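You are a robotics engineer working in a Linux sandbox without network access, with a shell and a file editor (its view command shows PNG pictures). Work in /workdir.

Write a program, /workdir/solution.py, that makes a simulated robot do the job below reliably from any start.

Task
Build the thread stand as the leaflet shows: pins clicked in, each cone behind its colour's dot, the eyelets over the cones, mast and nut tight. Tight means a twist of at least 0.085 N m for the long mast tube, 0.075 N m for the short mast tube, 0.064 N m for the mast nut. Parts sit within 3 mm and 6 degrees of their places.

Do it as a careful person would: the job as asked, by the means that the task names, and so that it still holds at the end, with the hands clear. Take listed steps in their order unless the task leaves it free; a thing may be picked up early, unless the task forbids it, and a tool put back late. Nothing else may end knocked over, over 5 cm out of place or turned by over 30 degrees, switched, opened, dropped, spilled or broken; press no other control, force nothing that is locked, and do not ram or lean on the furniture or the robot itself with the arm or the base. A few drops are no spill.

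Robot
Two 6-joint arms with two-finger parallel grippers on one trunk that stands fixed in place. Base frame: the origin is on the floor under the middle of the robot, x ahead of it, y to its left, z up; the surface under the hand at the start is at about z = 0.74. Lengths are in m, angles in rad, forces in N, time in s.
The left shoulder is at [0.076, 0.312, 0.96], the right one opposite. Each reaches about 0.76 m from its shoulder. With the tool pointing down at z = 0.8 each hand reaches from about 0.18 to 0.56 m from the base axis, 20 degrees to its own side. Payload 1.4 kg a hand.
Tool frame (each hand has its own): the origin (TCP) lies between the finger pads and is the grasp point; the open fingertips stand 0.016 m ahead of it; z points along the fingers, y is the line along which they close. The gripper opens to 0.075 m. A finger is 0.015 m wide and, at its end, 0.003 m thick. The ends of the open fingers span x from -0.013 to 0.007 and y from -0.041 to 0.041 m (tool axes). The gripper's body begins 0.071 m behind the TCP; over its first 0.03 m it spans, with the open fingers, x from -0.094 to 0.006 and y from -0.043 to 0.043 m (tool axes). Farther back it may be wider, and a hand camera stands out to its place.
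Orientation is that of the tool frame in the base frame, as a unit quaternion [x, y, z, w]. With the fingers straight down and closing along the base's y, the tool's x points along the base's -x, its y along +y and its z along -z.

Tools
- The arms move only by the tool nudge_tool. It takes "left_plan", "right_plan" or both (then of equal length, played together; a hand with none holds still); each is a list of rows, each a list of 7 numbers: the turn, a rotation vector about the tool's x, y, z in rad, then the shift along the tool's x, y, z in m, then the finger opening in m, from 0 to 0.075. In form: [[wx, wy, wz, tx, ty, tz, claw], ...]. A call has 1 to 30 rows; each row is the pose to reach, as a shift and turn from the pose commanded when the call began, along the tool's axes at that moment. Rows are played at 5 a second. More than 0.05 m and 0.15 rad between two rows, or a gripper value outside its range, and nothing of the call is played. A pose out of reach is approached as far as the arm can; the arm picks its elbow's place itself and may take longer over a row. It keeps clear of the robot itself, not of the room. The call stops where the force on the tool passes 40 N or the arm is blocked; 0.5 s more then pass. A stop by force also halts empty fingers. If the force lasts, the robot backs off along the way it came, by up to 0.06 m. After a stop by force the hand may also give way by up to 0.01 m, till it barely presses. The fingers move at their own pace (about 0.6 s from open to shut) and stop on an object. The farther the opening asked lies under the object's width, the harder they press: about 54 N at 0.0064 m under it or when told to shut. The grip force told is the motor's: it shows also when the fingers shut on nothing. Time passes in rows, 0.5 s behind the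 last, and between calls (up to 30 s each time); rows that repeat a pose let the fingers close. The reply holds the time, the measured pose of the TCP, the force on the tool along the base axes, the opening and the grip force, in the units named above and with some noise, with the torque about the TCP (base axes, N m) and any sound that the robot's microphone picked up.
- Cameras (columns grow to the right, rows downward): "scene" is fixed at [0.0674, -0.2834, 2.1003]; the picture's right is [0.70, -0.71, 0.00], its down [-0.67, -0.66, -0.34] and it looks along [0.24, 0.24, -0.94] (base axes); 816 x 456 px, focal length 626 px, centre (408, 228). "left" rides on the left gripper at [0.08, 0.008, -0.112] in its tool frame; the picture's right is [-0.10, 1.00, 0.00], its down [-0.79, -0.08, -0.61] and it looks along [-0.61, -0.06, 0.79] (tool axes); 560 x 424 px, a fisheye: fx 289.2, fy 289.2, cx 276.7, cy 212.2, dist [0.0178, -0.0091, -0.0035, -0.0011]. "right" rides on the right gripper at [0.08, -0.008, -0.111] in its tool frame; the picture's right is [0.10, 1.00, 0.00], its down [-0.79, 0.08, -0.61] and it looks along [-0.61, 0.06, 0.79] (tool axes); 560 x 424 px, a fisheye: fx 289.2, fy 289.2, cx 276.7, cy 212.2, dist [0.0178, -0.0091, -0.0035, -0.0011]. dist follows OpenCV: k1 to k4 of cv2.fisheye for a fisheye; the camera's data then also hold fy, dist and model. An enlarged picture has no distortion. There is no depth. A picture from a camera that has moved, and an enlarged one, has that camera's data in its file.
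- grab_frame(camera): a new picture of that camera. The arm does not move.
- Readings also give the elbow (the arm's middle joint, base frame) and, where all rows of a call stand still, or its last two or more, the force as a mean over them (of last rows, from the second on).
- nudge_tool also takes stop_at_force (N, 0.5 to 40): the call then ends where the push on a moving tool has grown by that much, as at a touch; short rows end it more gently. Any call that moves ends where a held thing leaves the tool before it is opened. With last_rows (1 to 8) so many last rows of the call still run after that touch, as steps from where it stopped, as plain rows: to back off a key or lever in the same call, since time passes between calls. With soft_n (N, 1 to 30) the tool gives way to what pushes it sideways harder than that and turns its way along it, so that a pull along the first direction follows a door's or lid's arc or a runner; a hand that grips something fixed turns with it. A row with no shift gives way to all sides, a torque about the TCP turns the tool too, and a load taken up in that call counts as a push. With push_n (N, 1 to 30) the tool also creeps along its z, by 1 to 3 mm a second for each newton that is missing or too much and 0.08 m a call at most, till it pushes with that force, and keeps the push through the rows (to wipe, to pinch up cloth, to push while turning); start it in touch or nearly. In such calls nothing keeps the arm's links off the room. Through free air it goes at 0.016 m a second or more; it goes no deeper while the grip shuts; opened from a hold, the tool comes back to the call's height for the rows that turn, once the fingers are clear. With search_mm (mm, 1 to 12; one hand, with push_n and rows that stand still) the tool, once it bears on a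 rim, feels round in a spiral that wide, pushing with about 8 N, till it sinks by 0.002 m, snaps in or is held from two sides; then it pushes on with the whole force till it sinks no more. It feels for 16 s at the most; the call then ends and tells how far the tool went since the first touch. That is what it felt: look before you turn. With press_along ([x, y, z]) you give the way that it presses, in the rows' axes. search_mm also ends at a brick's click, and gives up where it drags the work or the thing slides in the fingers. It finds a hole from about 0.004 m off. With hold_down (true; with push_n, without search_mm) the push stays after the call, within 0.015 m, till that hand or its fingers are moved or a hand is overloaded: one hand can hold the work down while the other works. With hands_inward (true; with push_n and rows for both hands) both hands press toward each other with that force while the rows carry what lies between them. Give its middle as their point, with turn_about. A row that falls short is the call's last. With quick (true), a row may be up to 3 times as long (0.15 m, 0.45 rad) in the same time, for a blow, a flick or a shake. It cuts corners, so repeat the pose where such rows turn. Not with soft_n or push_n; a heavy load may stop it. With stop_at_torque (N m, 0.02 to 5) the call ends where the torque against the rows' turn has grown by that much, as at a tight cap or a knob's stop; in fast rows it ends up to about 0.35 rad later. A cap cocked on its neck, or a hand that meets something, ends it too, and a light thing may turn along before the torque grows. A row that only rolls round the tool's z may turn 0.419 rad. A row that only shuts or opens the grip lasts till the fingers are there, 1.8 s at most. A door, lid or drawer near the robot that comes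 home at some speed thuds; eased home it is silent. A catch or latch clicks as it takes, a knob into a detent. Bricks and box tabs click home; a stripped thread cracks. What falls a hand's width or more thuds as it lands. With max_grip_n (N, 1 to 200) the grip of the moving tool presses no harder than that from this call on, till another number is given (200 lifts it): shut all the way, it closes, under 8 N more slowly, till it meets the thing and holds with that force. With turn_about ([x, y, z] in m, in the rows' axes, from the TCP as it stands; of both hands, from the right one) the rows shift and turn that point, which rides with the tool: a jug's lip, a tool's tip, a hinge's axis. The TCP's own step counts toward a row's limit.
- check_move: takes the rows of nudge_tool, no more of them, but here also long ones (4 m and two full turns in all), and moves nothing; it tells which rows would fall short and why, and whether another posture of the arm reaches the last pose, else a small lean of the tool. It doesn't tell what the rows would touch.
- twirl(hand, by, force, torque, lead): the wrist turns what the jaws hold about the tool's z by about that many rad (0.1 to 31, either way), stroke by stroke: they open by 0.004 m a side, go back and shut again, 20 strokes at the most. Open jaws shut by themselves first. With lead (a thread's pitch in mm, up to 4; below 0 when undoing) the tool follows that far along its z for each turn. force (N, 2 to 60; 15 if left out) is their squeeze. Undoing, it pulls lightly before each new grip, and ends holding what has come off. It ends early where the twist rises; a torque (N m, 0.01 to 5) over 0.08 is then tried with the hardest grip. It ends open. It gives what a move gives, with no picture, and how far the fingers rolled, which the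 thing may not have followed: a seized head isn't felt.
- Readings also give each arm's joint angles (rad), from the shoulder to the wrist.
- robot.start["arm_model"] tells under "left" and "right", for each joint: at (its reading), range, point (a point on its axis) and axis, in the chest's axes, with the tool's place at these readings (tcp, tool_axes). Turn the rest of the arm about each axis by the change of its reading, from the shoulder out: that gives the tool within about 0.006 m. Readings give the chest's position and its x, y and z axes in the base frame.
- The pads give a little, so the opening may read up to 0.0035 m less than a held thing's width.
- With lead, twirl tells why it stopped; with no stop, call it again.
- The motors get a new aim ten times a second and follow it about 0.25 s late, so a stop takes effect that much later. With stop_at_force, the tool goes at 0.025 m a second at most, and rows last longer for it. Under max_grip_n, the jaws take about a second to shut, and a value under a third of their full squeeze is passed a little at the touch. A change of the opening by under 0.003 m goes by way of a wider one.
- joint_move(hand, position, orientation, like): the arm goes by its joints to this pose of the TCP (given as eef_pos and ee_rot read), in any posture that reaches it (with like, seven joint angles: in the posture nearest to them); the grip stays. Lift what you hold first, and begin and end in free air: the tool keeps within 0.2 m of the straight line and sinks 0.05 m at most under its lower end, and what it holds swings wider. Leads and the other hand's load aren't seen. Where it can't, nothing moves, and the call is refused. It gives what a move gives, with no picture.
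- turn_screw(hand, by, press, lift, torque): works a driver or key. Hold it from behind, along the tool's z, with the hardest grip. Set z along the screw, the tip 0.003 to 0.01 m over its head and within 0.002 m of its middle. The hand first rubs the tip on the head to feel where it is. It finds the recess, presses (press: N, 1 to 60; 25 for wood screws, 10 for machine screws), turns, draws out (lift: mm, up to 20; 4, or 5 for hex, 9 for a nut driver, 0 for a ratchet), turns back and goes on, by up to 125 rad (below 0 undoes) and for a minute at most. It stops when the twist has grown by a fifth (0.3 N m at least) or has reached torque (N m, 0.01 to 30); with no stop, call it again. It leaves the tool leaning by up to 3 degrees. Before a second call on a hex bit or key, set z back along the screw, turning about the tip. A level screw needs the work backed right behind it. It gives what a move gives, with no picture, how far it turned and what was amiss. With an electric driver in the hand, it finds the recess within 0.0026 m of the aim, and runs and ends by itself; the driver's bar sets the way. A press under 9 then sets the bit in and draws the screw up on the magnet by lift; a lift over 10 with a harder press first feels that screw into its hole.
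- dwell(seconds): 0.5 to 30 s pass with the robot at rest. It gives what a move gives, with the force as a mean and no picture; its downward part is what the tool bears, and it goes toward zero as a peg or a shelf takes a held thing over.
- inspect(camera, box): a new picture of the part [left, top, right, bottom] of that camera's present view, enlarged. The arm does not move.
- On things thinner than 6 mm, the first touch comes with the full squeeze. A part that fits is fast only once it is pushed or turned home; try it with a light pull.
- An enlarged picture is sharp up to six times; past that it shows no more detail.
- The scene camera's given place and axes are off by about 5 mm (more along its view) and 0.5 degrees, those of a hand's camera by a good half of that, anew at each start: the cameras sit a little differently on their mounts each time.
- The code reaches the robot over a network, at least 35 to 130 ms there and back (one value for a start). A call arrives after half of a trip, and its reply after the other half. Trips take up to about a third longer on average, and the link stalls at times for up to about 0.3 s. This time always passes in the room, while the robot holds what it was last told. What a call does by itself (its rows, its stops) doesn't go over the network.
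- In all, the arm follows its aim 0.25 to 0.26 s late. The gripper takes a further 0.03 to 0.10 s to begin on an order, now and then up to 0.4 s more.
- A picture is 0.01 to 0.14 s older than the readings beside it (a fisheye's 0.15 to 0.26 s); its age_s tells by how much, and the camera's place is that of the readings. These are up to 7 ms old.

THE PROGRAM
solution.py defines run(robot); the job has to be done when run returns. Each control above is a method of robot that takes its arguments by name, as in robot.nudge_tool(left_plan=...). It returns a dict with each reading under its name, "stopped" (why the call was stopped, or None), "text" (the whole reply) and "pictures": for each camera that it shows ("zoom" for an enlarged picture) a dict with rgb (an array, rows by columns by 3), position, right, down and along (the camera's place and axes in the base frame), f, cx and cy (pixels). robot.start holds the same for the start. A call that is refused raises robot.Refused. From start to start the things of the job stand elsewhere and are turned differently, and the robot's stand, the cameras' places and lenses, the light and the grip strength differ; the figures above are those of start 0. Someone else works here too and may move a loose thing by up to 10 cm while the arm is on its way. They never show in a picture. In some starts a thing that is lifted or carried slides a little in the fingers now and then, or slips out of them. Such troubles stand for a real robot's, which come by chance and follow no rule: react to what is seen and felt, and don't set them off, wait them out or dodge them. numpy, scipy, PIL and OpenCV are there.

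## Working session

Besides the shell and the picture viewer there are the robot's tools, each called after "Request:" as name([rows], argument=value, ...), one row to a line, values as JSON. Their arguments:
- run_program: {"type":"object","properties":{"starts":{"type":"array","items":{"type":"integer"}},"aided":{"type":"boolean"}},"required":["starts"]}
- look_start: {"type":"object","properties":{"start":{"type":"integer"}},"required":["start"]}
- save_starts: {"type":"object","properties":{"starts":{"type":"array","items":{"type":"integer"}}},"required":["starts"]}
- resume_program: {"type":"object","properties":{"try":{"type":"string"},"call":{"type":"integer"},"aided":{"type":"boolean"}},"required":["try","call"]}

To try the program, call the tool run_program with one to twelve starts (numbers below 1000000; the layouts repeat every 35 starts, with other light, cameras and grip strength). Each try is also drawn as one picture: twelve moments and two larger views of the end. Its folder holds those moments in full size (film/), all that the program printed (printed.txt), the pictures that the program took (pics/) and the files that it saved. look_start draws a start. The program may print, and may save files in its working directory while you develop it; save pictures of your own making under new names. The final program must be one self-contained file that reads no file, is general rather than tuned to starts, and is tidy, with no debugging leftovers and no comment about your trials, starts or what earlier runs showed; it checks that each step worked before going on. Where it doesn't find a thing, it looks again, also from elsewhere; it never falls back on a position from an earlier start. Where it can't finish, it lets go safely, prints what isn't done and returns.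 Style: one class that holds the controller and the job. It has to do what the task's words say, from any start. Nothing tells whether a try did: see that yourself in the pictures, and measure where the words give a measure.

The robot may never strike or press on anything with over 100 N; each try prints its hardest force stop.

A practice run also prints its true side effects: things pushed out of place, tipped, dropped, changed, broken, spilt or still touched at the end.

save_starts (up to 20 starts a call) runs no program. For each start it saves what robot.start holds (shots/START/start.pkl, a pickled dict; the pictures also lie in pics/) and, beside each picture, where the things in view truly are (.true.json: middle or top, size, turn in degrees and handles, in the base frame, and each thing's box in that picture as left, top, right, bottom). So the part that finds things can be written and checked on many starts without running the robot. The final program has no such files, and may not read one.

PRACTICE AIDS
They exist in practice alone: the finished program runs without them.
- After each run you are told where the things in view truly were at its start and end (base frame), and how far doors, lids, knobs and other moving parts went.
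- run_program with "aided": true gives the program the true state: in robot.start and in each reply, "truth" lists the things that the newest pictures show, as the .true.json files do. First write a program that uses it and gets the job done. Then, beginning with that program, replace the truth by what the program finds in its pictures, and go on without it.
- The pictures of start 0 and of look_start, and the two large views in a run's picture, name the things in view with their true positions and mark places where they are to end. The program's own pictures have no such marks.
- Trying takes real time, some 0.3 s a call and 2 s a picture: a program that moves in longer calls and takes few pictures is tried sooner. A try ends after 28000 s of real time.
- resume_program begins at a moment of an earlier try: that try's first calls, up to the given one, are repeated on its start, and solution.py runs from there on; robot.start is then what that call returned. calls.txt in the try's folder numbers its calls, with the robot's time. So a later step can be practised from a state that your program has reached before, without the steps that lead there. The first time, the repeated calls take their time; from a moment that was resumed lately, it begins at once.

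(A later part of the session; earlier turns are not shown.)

```bash
cd /workdir; sed -n 1,300p src/m_class.py
```

```text
# ---------------------------------------------------------------- the arm's errors and bulk

FIT_SPREAD = np.r_[np.array([8, 1, 1, 3, 2, 2]) * DEG, [0.06] * 3, [0.0015] * 3, [0.35 * DEG] * 3, [0.012] * 3]
STIFFNESS = np.array([200, 200, 200, 12, 12, 12])
LINK_RADIUS, FAR = 0.045, 0.03
TABLE_HEIGHT = 0.74


def true_frames(arm, q, fit):
    """Where the tool and the camera truly are at these read joint angles, by a fit of the arm's errors."""
    tool = shifted(arm.root, fit[6:9]) @ forward(arm.links, q + joint_errors(arm, q, fit)) @ pose(fit[9:12])
    return tool, tool @ pose(turn=spin(fit[12:15])) @ arm.eye


def joint_errors(arm, q, fit):
    """Fixed offsets, and sag that grows with each pitch joint's lever to the hand's weight."""
    tool, chain = forward(arm.links, q, joints=True)
    lever = (chain[..., 3:, :] + 0.06 * tool[..., None, :3, 2] - chain[..., :3, :])[..., :2]
    errors = np.zeros(np.shape(q)) + fit[:6]
    errors[..., 1:4] += (0.015 + fit[15:18]) * (lever[..., 0] * np.cos(q[..., :1]) + lever[..., 1] * np.sin(q[..., :1]))
    return errors


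def fit_errors(arm):
    """The arm's errors that best explain all its sightings of the plate's marks.
    The pattern within a picture counts for more than its place, which the joints' play blurs."""
    q = np.array([s.q for s in arm.sightings])
    owner = np.concatenate([[k] * len(s.points) for k, s in enumerate(arm.sightings)])
    points, seen = (np.vstack([getattr(s, name) for s in arm.sightings]) for name in ('points', 'rays'))
    weights = (np.eye(len(owner)) - 0.82 * (owner[:, None] == owner) / np.bincount(owner)[owner]) / 0.001

    def misses(scaled):
        cameras = true_frames(arm, q, scaled * FIT_SPREAD)[1][owner]
        due = unit(np.einsum('nij,ni->nj', cameras[:, :3, :3], points - cameras[:, :3, 3]))
        return np.r_[(weights @ (due - seen)).ravel(), scaled]

    return least_squares(misses, arm.fit / FIT_SPREAD, loss='soft_l1', f_scale=3, max_nfev=25).x * FIT_SPREAD


def information(arm, q):
    """What a sighting of the plate's marks from each of some postures tells about the arm's errors."""
    seen = np.array([unit(carry(inverse(true_frames(arm, q, arm.fit + step * FIT_SPREAD)[1]), MARKS)) for step in 1e-3 * np.eye(19, 18)])
    slopes = (seen[:18] - seen[18]).reshape(18, len(q), 3 * len(MARKS)) / (1e-3 * 0.004)
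    return np.einsum('anm,bnm->nab', slopes, slopes)


def pushing(arm, q, point, force):
    """The angles that the soft joints have to aim at, for a point on the tool to push straight down with a force."""
    heights = carry(forward(arm.links, q + 1e-4 * np.eye(7, 6)), point)[:, 2]
    return q - force * (heights[:6] - heights[6]) / 1e-4 / STIFFNESS


def link_balls(arm, q):
    """Points along the arm from the elbow to the wrist."""
    chain = carry(arm.root, forward(arm.links, q, joints=True)[1]) + arm.fit[6:9]
    mix = np.array([[0.5, 0.5, 0, 0], [0, 1, 0, 0], [0, 0.75, 0.25, 0], [0, 0.5, 0.5, 0], [0, 0.25, 0.75, 0], [0, 0, 1, 0], [0, 0, 0, 1]])
    return mix @ chain


# ---------------------------------------------------------------- the controller and the job

class ThreadStandBuilder:

    def __init__(self, robot):
        self.robot = robot
        self.reply = start = robot.start
        chest = pose(start['chest position'], np.array(start['chest axes']).T)
        self.arms = {}
        for side in SIDES:
            model, lens = start['arm_model'][side], view_of(start['pictures'][side])
            tool = chest @ pose(model['tcp'], Rotation.from_matrix(np.array(model['tool_axes']).T).as_matrix())
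            mount = inverse(tool) @ lens.told
            self.arms[side] = Record(links=links_of(start, side), root=pose([-0.4, 0, TABLE - TABLE_HEIGHT]), fit=np.zeros(18),
                                     sightings=[], lens=lens, mount=mount, eye=mount, eye_shifts=[], masks={},
                                     aim=tool, trim=np.zeros(3), opening=OPEN, held=None, barred=[])
        self.plate = np.eye(4)
        self.stud = Record(kind='stud', colour=None, frame=pose(STUD), seat=pose(STUD))
        self.parts = [self.stud] + [Record(kind=kind, colour=colour, frame=None, seat=None, home=None, doubted=None) for kind, colour in KIT]
        self.fixtures = [BENCH.cloud]
        self.leaflet = ANY_LEAFLET / 1000
        self.searching = True
        self.clicks = 0
        self.slipped = False

    # ------------------------------------------------------------ readings

    def call(self, name, **arguments):
        reply = getattr(self.robot, name)(**arguments)
        if 'left_eef_pos' in reply:
            self.reply = reply
        self.clicks += any(sound in str(reply.get('heard')) for sound in ('snap', 'click'))
        self.slipped |= 'left the tool' in str(reply.get('stopped'))
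        return reply

    def read(self, side):
        return pose(self.reply[side + '_eef_pos'], Rotation.from_quat(self.reply[side + '_ee_rot']).as_matrix())

    def gap(self, side):
        return self.reply[side + '_finger_gap']

    def to_true(self, side, read):
        arm = self.arms[side]
        return true_frames(arm, backward(arm.links, read)[0], arm.fit)[0]

    def joints_for(self, side, tool):
        """The joint angles to be read where the tool truly has these poses, and the room to their limits."""
        arm = self.arms[side]
        q, room = backward(arm.links, inverse(shifted(arm.root, arm.fit[6:9])) @ tool @ pose(-arm.fit[9:12]))
        q = q - joint_errors(arm, q, arm.fit)
        return q, np.minimum(room, np.minimum(q - arm.links.limits[:, 0], arm.links.limits[:, 1] - q).min(axis=-1))

    def tool(self, side):
        return self.to_true(side, self.read(side))

    def aim(self, side):
        """Where a hand's present command is meant to bring it."""
        return shifted(self.to_true(side, self.arms[side].aim), -self.arms[side].trim)

    def frame_of(self, part):
        for side, arm in self.arms.items():
            if arm.held is part:
                return self.tool(side) @ part.grip
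        return part.frame if part.seat is None else self.plate @ part.seat

    def known(self, skip=()):
        """The shape and pose of each part whose place is known."""
        return [(SHAPES[part.kind], self.frame_of(part)) for part in self.parts
                if part.frame is not None and not any(part is one for one in skip)]

    # ------------------------------------------------------------ moving

    def commands(self, side, poses):
        """The poses to ask for, so that the tool comes to these true ones."""
        arm = self.arms[side]
        return forward(arm.links, self.joints_for(side, shifted(np.reshape(poses, (-1, 4, 4)), arm.trim))[0])

    def rows(self, side, commands, opening):
        steps = inverse(self.arms[side].aim) @ np.array(commands)
        return np.c_[spin_of(steps[:, :3, :3]), steps[:, :3, 3], np.full(len(steps), opening)]

    def play(self, side, poses, opening=None, **options):
        """Takes the tool through true poses with the fingers at one opening. True if nothing stopped it."""
        arm = self.arms[side]
        arm.opening = arm.opening if opening is None else opening
        rows, last = [], arm.aim
        for goal in self.commands(side, poses):
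            distance, angle = apart(last, goal)
            count = max(1, int(np.ceil(max(distance / 0.049, angle / 0.147))))
            rows.extend(between(last, goal, np.arange(1, count + 1) / count))
            last = goal
        while rows:
            plan = self.rows(side, rows[:30], arm.opening)
            count = int(np.argmax(np.r_[np.linalg.norm(plan[:, :3], axis=1), 9] > 2.8))
            reply = self.call('nudge_tool', **{side + '_plan': plan[:count].tolist()}, **options)
            arm.aim, rows = rows[count - 1], rows[count:]
            distance, angle = apart(arm.aim, self.read(side))
            if reply['stopped'] or ('out of reach' in reply['text'] and (distance > 0.005 or angle > 2 * DEG)):
                arm.aim = self.read(side)
                return False
        return True

    def make_up(self, side, tool, gains):
        """Trims the coming commands by a share of what the soft joints have left over, at the fingers or at the foot of what they hold."""
        arm = self.arms[side]
        point = arm.held.grip[:3, 3] if arm.held else np.zeros(3)
        miss = carry(tool, point) - carry(self.tool(side), point)
        arm.trim = np.clip(arm.trim + gains * miss.clip(-0.008, 0.008), -0.015, 0.015)
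        return np.linalg.norm(miss)

    def steer(self, side, tool, gains=0.7):
        """Goes to a pose near by and comes to rest there. Gives how far off it is."""
        return self.make_up(side, tool, gains) if self.play(side, [tool] * 2) else np.inf

    def close_in(self, side, tool, stand_off):
        """Brings the open fingers along their length to a pose. True if nothing was in their way."""
        trim = self.arms[side].trim
        for step, back in enumerate((*np.arange(stand_off - 0.008, 0.002, -0.009), 0, 0, 0)):
            miss = self.steer(side, tool @ pose(-back * UP))
            if miss > (0.007 if step > 1 else 0.02):
                self.arms[side].trim = trim
                return False
            if back == 0 and miss < 0.001:
                break
        return True

    # ------------------------------------------------------------ keeping clear

    def surroundings(self, side, skip=(), alone=False):
        """What a hand has to keep clear of, as balls and big solids; alone leaves the other arm out."""
        arm, other = self.arms[side], self.arms[OTHER[side]]
        clouds = self.fixtures + [carry(frame, shape.cloud) for shape, frame in self.known([arm.held, *skip])]
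        balls = [np.pad(np.vstack(clouds), ((0, 0), (0, 1)))]
        if not alone:
            links = link_balls(other, backward(other.links, other.aim)[0])
            balls += [np.c_[carry(self.aim(OTHER[side]), HAND_BALLS[:, :3]), HAND_BALLS[:, 3] + 0.03],
                      np.c_[links, np.full(len(links), LINK_RADIUS + 0.02)]]
        solids = [*GROUND, WALL, faces_of(1000 * self.leaflet), *self.trunk(side)]
        solids += [UNSEEN] * self.searching
        return Record(centres=np.vstack(balls)[:, :3].T.copy(), radii=np.vstack(balls)[:, 3], few=np.vstack([balls[0][::19], *balls[1:]]),
                      solids=np.array(solids))

    def trunk(self, side):
        arm = self.arms[side]
        return solids_at(TRUNK, shifted(arm.root, arm.fit[6:9]))

    def clearance(self, side, tools, gap, around, load=None):
        """How near the arm comes to anything at each of these poses, up to FAR; load is a held part."""
        solids, corners = gripper(gap).solids, gripper(gap).corners
        if load:
            solids = np.vstack([solids, solids_at(SHAPES[load.kind].solids, load.grip)])
            corners = np.vstack([corners, carry(load.grip, SHAPES[load.kind].cloud[::3])])
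        low, high = corners.min(axis=0)[:, None] - FAR, corners.max(axis=0)[:, None] + FAR
        links = link_balls(self.arms[side], self.joints_for(side, tools)[0])
        rooms = np.minimum(outside(around.solids, carry(tools, corners)).min(axis=1) + 0.003,
                           (cdist(links.reshape(-1, 3), around.few[:, :3]) - around.few[:, 3]).reshape(len(tools), -1).min(axis=1) - LINK_RADIUS)
        for k in np.flatnonzero(rooms > -0.002):
            local = tools[k, :3, :3].T @ (around.centres - tools[k, :3, 3:])
            near = np.maximum(low - local, local - high).max(axis=0) < around.radii
            rooms[k] = min(rooms[k], (outside(solids, local[:, near].T) - around.radii[near]).min(initial=FAR))
        return np.minimum(rooms, FAR)

    def way_to(self, side, goal, gap):
        """Poses that lead through free air to a goal, round whatever is in the way; None if there are none."""
        arm = self.arms[side]
        around, load = self.surroundings(side), arm.held
        ends = np.array([self.aim(side), goal])
        first, last = self.joints_for(side, ends)[0]
        tight = self.clearance(side, ends, gap, around, load) - 0.002

        def poses(q):
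            return true_frames(arm, q, arm.fit)[0]

        def leg(a, b, step):
            distance, angle = apart(*poses(np.array([a, b])))
            count = int(max(distance / 0.045, angle / 0.135, np.abs(b - a).max() / 0.16) / step) + 1
            return poses(np.linspace(a, b, count + 1)[1:])

        def free(a, b):
            tools = leg(a, b, 0.35)
            away = np.linalg.norm(tools[:, None, :3, 3] - ends[:, :3, 3], axis=2)
            needed = np.minimum((np.minimum(tight, 0.012) + 0.15 * away).min(axis=1), 0.022)
            return all((self.clearance(side, tools[k::5], gap, around, load) >= needed[k::5]).all() for k in range(min(5, len(tools))))

        def vias(end, count):
            shifts = [up * UP - back * end[:3, 2] for up in (0, 0.03, 0.06, 0.1, 0.15, 0.22) for back in (0, 0.05, 0.1)]
            tools = [shifted(end, np.array(shifts[1:]))]
            if count:
                random = np.random.default_rng(1)
                places = end[:3, 3] + random.normal([-0.05, 0, 0.1], [0.07, 0.1, 0.06], (count, 3))
                tools.append(pose(places, spin(random.normal(0, 0.4, (count, 3))) @ end[:3, :3]))
            q, room = self.joints_for(side, np.vstack(tools))
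            return list(q[room > 0.02])

        for count in (0, 30, 150):
            outs, ins, known = [first] + vias(ends[0], count), [last] + vias(ends[1], count), {}
            ways = sorted(itertools.product(range(len(outs)), range(len(ins))), key=lambda way: sum(
                np.abs(b - a).max() + 0.1 * np.any(a != b) for a, b in itertools.pairwise([first, outs[way[0]], ins[way[1]], last])))
            for i, j in ways:
                legs = ((('out', i), first, outs[i]), ((i, j), outs[i], ins[j]), (('in', j), ins[j], last))
                legs = [(key, a, b) for key, a, b in legs if np.any(a != b)]
                if all(known[key] if key in known else known.setdefault(key, free(a, b)) for key, a, b in legs[::2] + legs[1:2]):
                    return [tool for _, a, b in legs for tool in (*leg(a, b, 1), poses(b))] or [goal]
                if len(known) > 400:
                    break
        return None

    def travel(self, side, goal, opening=None):
        """Takes the hand through free air to a pose. True if it got there."""
        way = self.way_to(side, goal, max(self.gap(side), opening or 0))
        arrived = way is not None and self.play(side, way, opening)
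        if arrived:
            self.make_up(side, goal, 0.4)
        return arrived

    def park(self, side, opening=None):
        """Takes a hand out of the way, high up on its own side."""
        rest = self.to_true(side, pose([0.27, 0.37 * SIGN[side], 1.04], leaning(0.2 * SIGN[side], 0.2)))
        for _ in range(4):
            if apart(self.aim(side), rest)[0] < 0.02 or self.travel(side, rest, opening):
                return
            self.play(side, shifted(self.tool(side), 0.025 * UP))
        raise RuntimeError('the %s hand could not get out of the way' % side)

    # ------------------------------------------------------------ looking

    def place_view(self, view):
        arm = self.arms[view.side]
        view.tool, view.pose = true_frames(arm, view.q, arm.fit)
        return view

    def take(self, side, box=None):
        """A picture from a hand's camera, whole or enlarged, with the pose that it was truly taken from."""
        arm = self.arms[side]
        if box is None:
            view = view_of(self.call('grab_frame', camera=side)['pictures'][side])
        else:
            view = view_of(self.call('inspect', camera=side, box=[int(round(v)) for v in box])['pictures']['zoom'])
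        view.side, view.gap = side, self.gap(side)
```

```bash
cd /workdir; sed -n 301,570p src/m_class.py; cat src/n_plan.py
```

```text
        view.q = backward(arm.links, view.told @ inverse(arm.mount))[0]
        self.place_view(view)
        if box is None:
            view.free = self.free_mask(side) * unhidden(view, view.pose, self.trunk(side))
        return view

    def zoom(self, side, points, margin=20):
        """An enlarged picture that shows these points."""
        arm = self.arms[side]
        pixels = to_pixels(arm.lens, carry(inverse(self.tool(side) @ arm.eye), np.reshape(points, (-1, 3))))
        size = np.array(arm.lens.rgb.shape[1::-1])
        low = np.clip(pixels.min(axis=0) - margin, 0, size - 30)
        return self.take(side, [*low, *np.clip(pixels.max(axis=0) + margin, low + 30, size)])

    def free_mask(self, side):
        """Which pixels of a hand's camera see past its own gripper."""
        arm, gap = self.arms[side], round(self.gap(side) / 0.003) * 0.003
        if gap not in arm.masks:
            arm.masks[gap] = unhidden(arm.lens, arm.eye, gripper(gap).solids[:8])
        return arm.masks[gap]

    def screens(self, side, skip=(), own=True):
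        """The solids that may hide something from a hand's camera."""
        other = OTHER[side]
        return np.vstack([solids_at(gripper(self.gap(side)).solids[:7 * own], self.tool(side)), self.trunk(side),
                          solids_at(gripper(self.gap(other)).solids, self.tool(other))]
                         + [solids_at(shape.solids, frame) for shape, frame in self.known(skip)])

    def outlooks(self, side, middles, dips, reaches, step=15):
        """Reachable tool poses from which the camera has a point in the clear part of its picture."""
        heading, dip, reach = (grid.ravel() for grid in np.meshgrid(np.arange(-150, 151, step) * DEG, np.array(dips) * DEG, reaches))
        eyes = np.reshape(middles, (-1, 1, 3)) - reach[:, None] * leaning(heading, np.pi / 2 - dip)[:, :, 2]
        turns = leaning(heading, np.pi / 2 - dip - 18 * DEG)
        tools = pose(eyes - turns @ self.arms[side].eye[:3, 3], turns).reshape(-1, 4, 4)
        return tools[self.joints_for(side, tools)[1] > 0.08]

    def in_sight(self, side, tools, points):
        """For each tool pose and each point, whether the camera would show it past the gripper."""
        arm = self.arms[side]
        local = carry(inverse(tools @ arm.eye), points)
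        shown = (sample(self.free_mask(side), to_pixels(arm.lens, local)) > 0.99) & (local[..., 2] > 0.05)
        for row, eye in zip(shown, (tools @ arm.eye)[:, :3, 3]):
            row[row] = ~blocked(self.trunk(side), eye, points[row], 0.005)[:, 0]
        return shown

    def go_to_best(self, side, tools, costs, suits=lambda tool: True):
        """Takes a hand to the cheapest of some poses that is clear and suits. Gives that pose's number, or None."""
        around, failures = self.surroundings(side), 0
        for k in np.argsort(costs):
            if costs[k] == np.inf or failures == 3:
                break
            if self.clearance(side, tools[k:k + 1], self.gap(side), around)[0] > 0.02 and suits(tools[k]):
                if self.travel(side, tools[k]):
                    return k
                failures += 1
        return None

    def journey(self, side, tools):
        """How far the joints have to turn for each of these poses."""
        arm = self.arms[side]
        return np.abs(self.joints_for(side, tools)[0] - backward(arm.links, arm.aim)[0]).max(axis=-1)

    def look_at(self, sides, points, skip=(), eyes=(), dips=(35, 50, 65, 80, 100)):
        """Takes one of some hands to where its camera shows all of some points, and from another direction than
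        from the given eyes. Gives that hand, or None."""
        middle, options = np.mean(points, axis=0), []
        for side in sides:
            tools = self.outlooks(side, middle, dips, np.array([0.19, 0.23, 0.28, 0.34]) + 0.7 * np.ptp(points, axis=0).max() ** 1.5)
            sights = middle - (tools @ self.arms[side].eye)[:, :3, 3]
            alike = np.max((unit(sights) @ unit(middle - np.reshape(eyes, (-1, 3))).T) ** 2, axis=1, initial=0)
            costs = 2 * alike + 3 * np.linalg.norm(sights, axis=1) + 0.1 * self.journey(side, tools)
            options.append((side, tools, np.where(self.in_sight(side, tools, points).all(axis=1), costs, np.inf)))
        for side, tools, costs in sorted(options, key=lambda option: option[2].min(initial=np.inf)):
            if len(sides) > 1:
                self.park(OTHER[side])
            screens, eye = self.screens(side, skip, own=False), self.arms[side].eye[:3, 3]
            if self.go_to_best(side, tools, costs, lambda tool: not blocked(screens, carry(tool, eye), points, 0.004).any()) is not None:
                return side
        return None

    # ------------------------------------------------------------ getting to know the arms and the table

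    def find_fingertips(self, view):
        """Learns from a picture of the open fingers how the camera really sits on the hand."""
        arm = self.arms[view.side]
        fit = fit_shape(FINGERTIPS, np.eye(4), [(Record(rgb=view.rgb, f=view.f, bend=view.bend, centre=view.centre, pose=arm.mount), [])], slides(0.003, 0.003, 0.003))
        if fit.share > 0.7:
            arm.eye_shifts.append(fit.frame[:3, 3])
            arm.eye = shifted(arm.mount, -np.median(arm.eye_shifts, axis=0))

    def learn_from(self, view):
        """Fits the arm's errors anew if the view shows the plate's marks."""
        arm = self.arms[view.side]
        if len(arm.eye_shifts) < 3:
            self.find_fingertips(view)
        marks, pixels = match_marks(self.place_view(view))
        if len(marks) >= 5:
            arm.sightings.append(Record(q=view.q, points=MARKS[marks], rays=local_rays(view, pixels)))
            arm.fit = fit_errors(arm)
        return view

    def find_plate(self, side):
        """Looks about until the plate shows, and makes its frame the one that this arm works in."""
        arm = self.arms[side]
        for middle in ((0.03, 0), (0.03, 0.15), (0.03, -0.15), (-0.1, 0), (0.15, 0), (0.03, 0.3), (0.03, -0.3)):
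            tools = self.outlooks(side, [*middle, 0], (55, 65), (0.33, 0.38))
            if self.go_to_best(side, tools, np.abs(tools[:, 0, 1]) + 3 * tools[:, 0, 3]) is not None:
                view = self.take(side)
                plate = plate_in(view, 0.0)
                if plate is not None:
                    for one in (arm, self.arms[OTHER[side]]):
                        one.root = one.root if one.sightings else inverse(plate) @ one.root
                    return self.learn_from(view)
        raise RuntimeError('the base plate is not to be seen')

    def calibrate(self, side):
        """Looks at the plate's marks in postures as unlike as can be, to learn where the hand truly is."""
        arm = self.arms[side]
        views = [self.find_plate(side)]
        for _ in range(12):
            if len(arm.sightings) >= 8:
                break
            middles = list(itertools.product([-0.018], (-0.15, -0.06, 0, 0.06, 0.15), (0, 0.06)))
            tools = self.outlooks(side, middles, (22, 33, 45, 60, 75), (0.21, 0.27, 0.33))
            tools = tools[self.in_sight(side, tools, MARKS).all(axis=1)]
            so_far = np.eye(18) + information(arm, np.array([view.q for view in views])).sum(axis=0)
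            gains = np.linalg.slogdet(so_far + information(arm, self.joints_for(side, tools)[0]))[1]
            if self.go_to_best(side, tools, 0.1 * self.journey(side, tools) - gains) is not None:
                views.append(self.learn_from(self.take(side)))
        if len(arm.sightings) < 4:
            raise RuntimeError("the %s camera does not make out the plate's marks" % side)
        return views

    def survey(self, cells, views=(), times=3, most=16, learn=False):
        """Takes pictures until each of some places has been seen from several directions."""
        views, middles = list(views), cells[np.unique(np.rint(cells[:, :2] / 0.11), axis=0, return_index=True)[1]]

        def sights(eyes, shown):
            ways = cells - eyes[:, None]
            return unit(ways) * (shown & (np.linalg.norm(ways, axis=2) < 0.45) & (unit(ways)[..., 2] < -0.55))[..., None]

        def worth(ways, earlier):
            return np.linalg.norm(ways, axis=-1) * np.clip((1 - np.einsum('...nd,vnd->...nv', ways, earlier).max(axis=-1)) / 0.08, 0, 1)

        options = {}
        for side in SIDES:
            tools = self.outlooks(side, middles, (50, 62, 75), (0.28, 0.34), 30)
            tools = tools[tools[:, 2, 3] > 0.16]
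            options[side] = tools, sights((tools @ self.arms[side].eye)[:, :3, 3], self.in_sight(side, tools, cells))
        for _ in range(most):
            earlier, need = np.zeros((1, len(cells), 3)), np.full(len(cells), float(times))
            for view in views:
                ways = sights(view.pose[None, :3, 3], sample(view.free, project(view, cells)[None]) > 0.99)
                earlier, need = np.vstack([earlier, ways]), np.maximum(need - worth(ways[0], earlier), 0)
            gains = {side: worth(ways, earlier) @ need / (1 + 0.1 * self.journey(side, tools)) for side, (tools, ways) in options.items()}
            side = max(SIDES, key=lambda side: gains[side].max(initial=0) * (1.3 if views and views[-1].side == side else 1))
            tools, ways = options[side]
            if gains[side].max(initial=0) < 0.04 * len(cells):
                break
            self.park(OTHER[side])
            k = self.go_to_best(side, tools, np.where(gains[side] > 0.02 * len(cells), -gains[side], np.inf))
            if k is None:
                options[side] = tools[:0], ways[:0]
            else:
                views.append(self.learn_from(self.take(side)) if learn else self.take(side))
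        return [self.place_view(view) for view in views]

    def take_stock(self):
        """Gets to know both arms, looks over the table and finds every part."""
        views = []
        for side in SIDES:
            self.park(OTHER[side])
            views += self.calibrate(side)
        views = self.survey(table_cells(0.04), views, times=4, learn=True)
        edge = find_leaflet(views)
        if edge is not None:
            self.leaflet = carry(edge, LEAFLET / 1000)
        self.search(views, table_cells(0.005))
        for part in self.parts[1:]:
            for place in HANDLING[part.kind].rests:
                part.home = part.frame
                self.fixtures.append(carry(part.frame, [*place, 0]) * [1, 1, 0] + BOARD * UP + SHAPES['rest'].cloud)

    def candidates(self, kind, colour, count, views, cells):
        """Where some pictures seem to show a kind of part, apart from the parts whose places are known."""
        known = [carry(frame, piece) for shape, frame in self.known() for piece in shape.pieces]
        if kind == 'arm':
            found = find_arm(views, cells, known)
        elif hasattr(SHAPES[kind], 'shaft'):
            found = find_rods(kind, views, cells, known, count)
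        else:
            found = find_blobs(kind, colour or 'dark', views, cells, known, count)
        leaflet = faces_of(1000 * self.leaflet)[None]
        return sorted((one for one in found if outside(leaflet, one.frame[:3, 3]) > 0), key=lambda one: -one.score)

    def look_closer(self, part, frame):
        """Looks from near by and from several sides at what may be a part. Gives the best fit of its outline."""
        shape, sides, views, sights = SHAPES[part.kind], SIDES, [], []
        middle = carry(frame, shape.middle)
        for _ in range(3):
            side = self.look_at(sides, carry(frame, shape.middle + np.outer([-0.3, 0.3], shape.span)), (), [view.pose[:3, 3] for view in views])
            if side:
                sides = [side]
                views.append(self.take(side))
                sights.append(self.sight(side, part, frame, middle + circle(8, 0.5 * shape.span.min() + 0.012)))
        guesses = [one.frame for one in self.candidates(part.kind, part.colour, 1, views, table_cells(0.004, middle, 0.12 if part.kind == 'arm' else 0.02))]
        fits = [fit_views(shape, guess, sights, slides(0.0025, 0.0025, 0.002) + sways(part, 0.02 if guess[2, 2] > 0.99 else 0.06))
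                for guess in [frame, *guesses]]
        print('    closer', sides, len(sights), *['%s %d %.2f %s' % (mm(carry(f.frame, shape.middle)), np.arccos(min(1, f.frame[2, 2])) / DEG, f.share, self.tr(part, f.frame)) for f in [max(fits, key=lambda fit: fit.share)]])  #DBG
        return max(fits, key=lambda fit: fit.share)

    def find(self, part, views, cells, dismissed):
        """Gives a part the pose of the likeliest candidate that bears a closer look; so too the like parts that are missing."""
        shape, lost = SHAPES[part.kind], [one for one in self.missing() if (one.kind, one.colour) == (part.kind, part.colour)]
        for one in self.candidates(part.kind, part.colour, len(lost) + 3, views, cells):
            middle, room = carry(one.frame, shape.middle), 0.7 * shape.span.min() + 0.004
            taken = [carry(frame, other.middle) for other, frame in self.known()]
            if lost and one.score > FAINT and np.linalg.norm(taken + dismissed - middle, axis=1).min() > room:
                print('   cand', part.kind, part.colour, np.round(middle * 1000), round(np.degrees(np.arccos(min(1, one.frame[2, 2])))), round(one.score, 2), self.tr(part, one.frame))  #DBG
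                if one.score < SURE or one.frame[2, 2] < 0.99:
                    fit = self.look_closer(part, one.frame)
                    one = Record(frame=fit.frame if fit.share > 0.28 else one.frame, score=one.score + (fit.share - 0.2) * (fit.seen > 20))
                if one.score < LIKELY or np.linalg.norm(taken - carry(one.frame, shape.middle), axis=1).min() < room:
                    dismissed.append(middle)
                else:
                    lost.pop().frame = one.frame

    def search(self, views, cells):
        """Finds every part whose place is not known, taking more pictures for as long as one is missing."""
        for attempt in range(5):
            for part in {(part.kind, part.colour): part for part in self.missing()}.values():
                self.find(part, views, cells, [])
                for view in views:
                    view.maps.clear()
            if not self.missing():
                self.searching = False
                return
            cells = table_cells(0.005)
            views = self.survey(table_cells(0.04), views if attempt % 2 == 0 else (), times=4 + attempt // 2)
        raise RuntimeError('a %s is not to be found' % self.missing()[0].kind)

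    def find_again(self, part, place):
        """Looks for a part that is not where it was thought to be, first round that place."""
        part.frame = part.seat = None
        for side in SIDES:
            self.park(side, OPEN)
        self.searching = True
        self.search(self.survey(table_cells(0.03, place, 0.13)), table_cells(0.005, place, 0.16))

    def keep_watch(self):
        """Looks whether the parts that stand about loose are still where they were, and finds those that are not."""
        for side in SIDES:
            self.park(side, OPEN)
        loose = [part for part in self.parts if part.seat is None and part.kind in ('cone', 'holder')]
        views = [Record(**{**vars(self.take(side)), 'reach': 0.7}) for side in SIDES if loose]
        for part in loose:
            shape, middle = SHAPES[part.kind], carry(part.frame, SHAPES[part.kind].middle)
            others = [carry(frame, piece) for other, frame in self.known([part]) for piece in other.pieces]
            clear = [view for view in (without(view, others, middle) for view in views) if shown(view, carry(part.frame, shape.hull)).mean() > 0.5]
            score = functools.partial(silhouette_scores, shape, part.colour or 'dark', views=3 * clear)
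            print('   watch', part.kind, part.colour, len(clear), round(improve(shape, score, middle, part.frame[:3, 2], 0.004, 0).score, 2), self.tr(part, part.frame))  #DBG
            if clear and improve(shape, score, middle, part.frame[:3, 2], 0.004, 0).score < FAINT and self.look_closer(part, part.frame).share < FAINT:
                self.find_again(part, middle)

    def missing(self):
        return [part for part in self.parts if part.frame is None]

    # ------------------------------------------------------------ choosing grips

    def efforts(self, side, part, tools, rise, twist=None):
        """How tight it gets, at the joints' limits and near other things, to come to tool poses along the fingers or
        from above, and to twist there about a point. Infinite where it cannot be done, or where the same row holds a better pose."""
        paths = [tools, tools @ pose(-STAND_OFF * UP), shifted(tools, rise * UP), tools @ pose(-STAND_OFF / 2 * UP), shifted(tools, rise / 2 * UP)]
        paths = np.stack(paths + [swung(tools, twist, -angle) for angle in (0.4, 0.8) if twist is not None], axis=-3)
        room, askew = self.joints_for(side, paths)[1].min(axis=-1), np.abs(tools[..., 2, 1])
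        across = np.logaddexp(0, 10 * (0.05 - SIGN[side] * carry(tools, -0.2 * UP)[..., 1]))
        least = np.where((room > 0.03) & (askew < 0.35), 0.05 / np.clip(room, 0.03, 0.5) + askew + 0.3 * across, np.inf)
        for barred in self.arms[side].barred:
            least[np.abs((tools - barred) * [1, 1, 1, 12]).max(axis=(-2, -1)) < 0.2] = np.inf
        around, efforts = self.surroundings(side, [part], alone=True), np.full(room.shape, np.inf)
        rows, gap = np.arange(len(least)), HANDLING[part.kind].opening
        for best in np.argsort(least, axis=1).T:
            worth = least[rows, best] + 0.6 < (np.inf if part.kind == 'arm' else efforts.min(axis=1))
            row, column, clear = rows[worth], best[worth], np.full(worth.sum(), 0.02)
            for step in range(paths.shape[2]):
                if (clear > 0.003).any():
                    live = clear > 0.003
                    clear[live] = np.minimum(clear[live], self.clearance(side, paths[row[live], column[live], step], gap, around))
            efforts[row, column] = np.where(clear > 0.003, least[row, column] + 0.008 / clear.clip(0.003), np.inf)
        return efforts

    def seat_efforts(self, side, part, errand, grasps):
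        """The efforts of bringing a part to its seat with each of some grasps, and how far above the seat to let go."""
        handling, seat = HANDLING[part.kind], self.plate @ errand.seat
        efforts = np.array([40 * early + self.efforts(side, part, shifted(seat, early * UP) @ grasps, errand.depth + HOVER - early,
                                                      seat[:3, 3] if handling.thread else None) for early in handling.early])
        return efforts.min(axis=0), handling.early[efforts.argmin(axis=0)]

    def pick_efforts(self, part, frame):
        """For each hand and each grasp: the tool's pose and the effort of taking a part up from a pose, or of putting it there."""
        tools = (frame if part.kind == 'arm' else levelled(frame)) @ HANDLING[part.kind].grasps
        return tools, np.array([self.efforts(side, part, tools, LIFT) for side in SIDES])

    def best_pick(self, part, picks, then):
        """The hand and the grasp that best serve both to take a part up and for what follows."""
        (tools, efforts), handling = picks, HANDLING[part.kind]
        total = efforts + (then if part.kind == 'arm' else then.min(axis=-1, keepdims=True)) + handling.costs
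        hand, *k = np.unravel_index(total.argmin(), total.shape)
        return Record(part=part, side=SIDES[hand], tool=tools[tuple(k)], grasp=handling.grasps[tuple(k)], effort=total.min(), stages=[], rough=False)

    def resting_places(self, part, axes=None):
        """Poses in which a part can be put down: in its own rest, or on free, level ground (there with given axes, if any)."""
        shape, cells = SHAPES[part.kind], table_cells(0.015)
        if part.home is not None:
            yield part.home
        things = np.vstack([carry(frame, other.cloud) for other, frame in self.known([part])] + self.fixtures)
        room = np.minimum(cdist(cells[:, :2], things[:, :2]).min(axis=1), np.minimum(cells[:, 0] + 0.19, 0.1 - cells[:, 0]))
        room = np.minimum(room, outside(self.trunk('left'), cells + 0.05 * UP) - 0.06)
        votes = (np.minimum(room, 0.07) - 0.08 * np.abs(cells[:, 1])) * (room > 0.025)
        lying = list(circle(8, np.cos(shape.taper)) - np.sin(shape.taper) * UP) if part.kind != 'arm' else []
        for axis, k in itertools.product(axes or [UP] * HANDLING[part.kind].stands + lying, peaks(cells, votes, 0.07, 0, 7)):
            frame = resting(shape, cells[k], axis)
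            if cdist(carry(frame, shape.cloud)[:, :2], things[:, :2]).min() > 0.012:
                yield frame

    def plan_regrip(self, part, picks, seating):
        """How to take a part up and where to put it down, so that it can then be gripped for its seat."""
        best = Record(effort=np.inf)
        for count, stage in enumerate(self.resting_places(part) if picks[1].min() < np.inf else ()):
            staging = self.pick_efforts(part, stage)
            plan = self.best_pick(part, picks, staging[1])
            plan.effort += self.best_pick(part, staging, seating).effort
            if plan.effort < best.effort:
                best, plan.stages = plan, [stage]
            if best.effort < 4 + 0.3 * count:
                break
        return best

    def plan_fetch(self, part):
        """How to pinch a stubby part round its middle, however it lies, just to get it out into the open."""
        middle = SHAPES[part.kind].middle
        plan = self.best_pick(part, self.pick_efforts(part, pose(carry(part.frame, middle) - middle - 0.003 * UP)), np.zeros((2, 1, 1)))
        plan.grasp, plan.stages, plan.rough = inverse(part.frame) @ plan.tool, list(self.resting_places(part, [part.frame[:3, 2]])), True
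        return plan

    def plan(self, parts, errand):
        """Which of some like parts to take and how; where no grasp serves for both ends, also where to put it down between."""
        seating = np.array([self.seat_efforts(side, parts[0], errand, HANDLING[errand.kind].grasps)[0] for side in SIDES])
        picks = [self.pick_efforts(part, part.frame) for part in parts]
        plans = [self.best_pick(part, pick, seating) for part, pick in zip(parts, picks)]
        for part, pick in zip(parts, picks):
            if min(plan.effort for plan in plans) == np.inf:
                plans.append(self.plan_regrip(part, pick, seating))
            if min(plan.effort for plan in plans) == np.inf and errand.kind in ('holder', 'nut'):
                plans.append(self.plan_fetch(part))
        best = min(plans, key=lambda plan: plan.effort)
        if best.effort == np.inf:
            raise RuntimeError('no grip reaches the %s and its seat' % errand.name)
        return best

    def plan_strokes(self, part):
        """The hand, and its poses about a threaded part's axis, for the longest strokes that there is room for."""
        handling, headings, best = HANDLING[part.kind], np.arange(180, -181, -7.5) * DEG, Record(merit=0)
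        height, ahead = handling.hold
        for side, lean in itertools.product(SIDES, np.array([45, 35, 25, 52]) * DEG):
            around = self.surroundings(side, [part], alone=True)
            grasps = pose((height + 0.0005) * UP, leaning(headings, lean)) @ pose(-ahead * UP)
            tools = pose(self.frame_of(part)[:3, 3]) @ np.array([grasps, grasps @ pose(-0.035 * UP)])
            room = self.joints_for(side, tools)[1]
            room = np.minimum(room.clip(max=0.15), 14 * self.clearance(side, tools.reshape(-1, 4, 4), handling.opening, around).reshape(2, -1))
            for first, last in itertools.combinations(np.flatnonzero(room.min(axis=0) > 0.04), 2):
                least = room[0, first:last + 1].min()
                merit = headings[first] - headings[last] + 5 * least - 0.6 * abs(lean - 45 * DEG) - 0.1 * SIGN[side] * (headings[first] + headings[last])
                if least > 0.04 and 5 < last - first < 18 and merit > best.merit:
                    best = Record(merit=merit, side=side, grasps=grasps[first:last + 1])
        if not best.merit:
            raise RuntimeError('there is no room to turn the %s' % part.kind)
        return best
```

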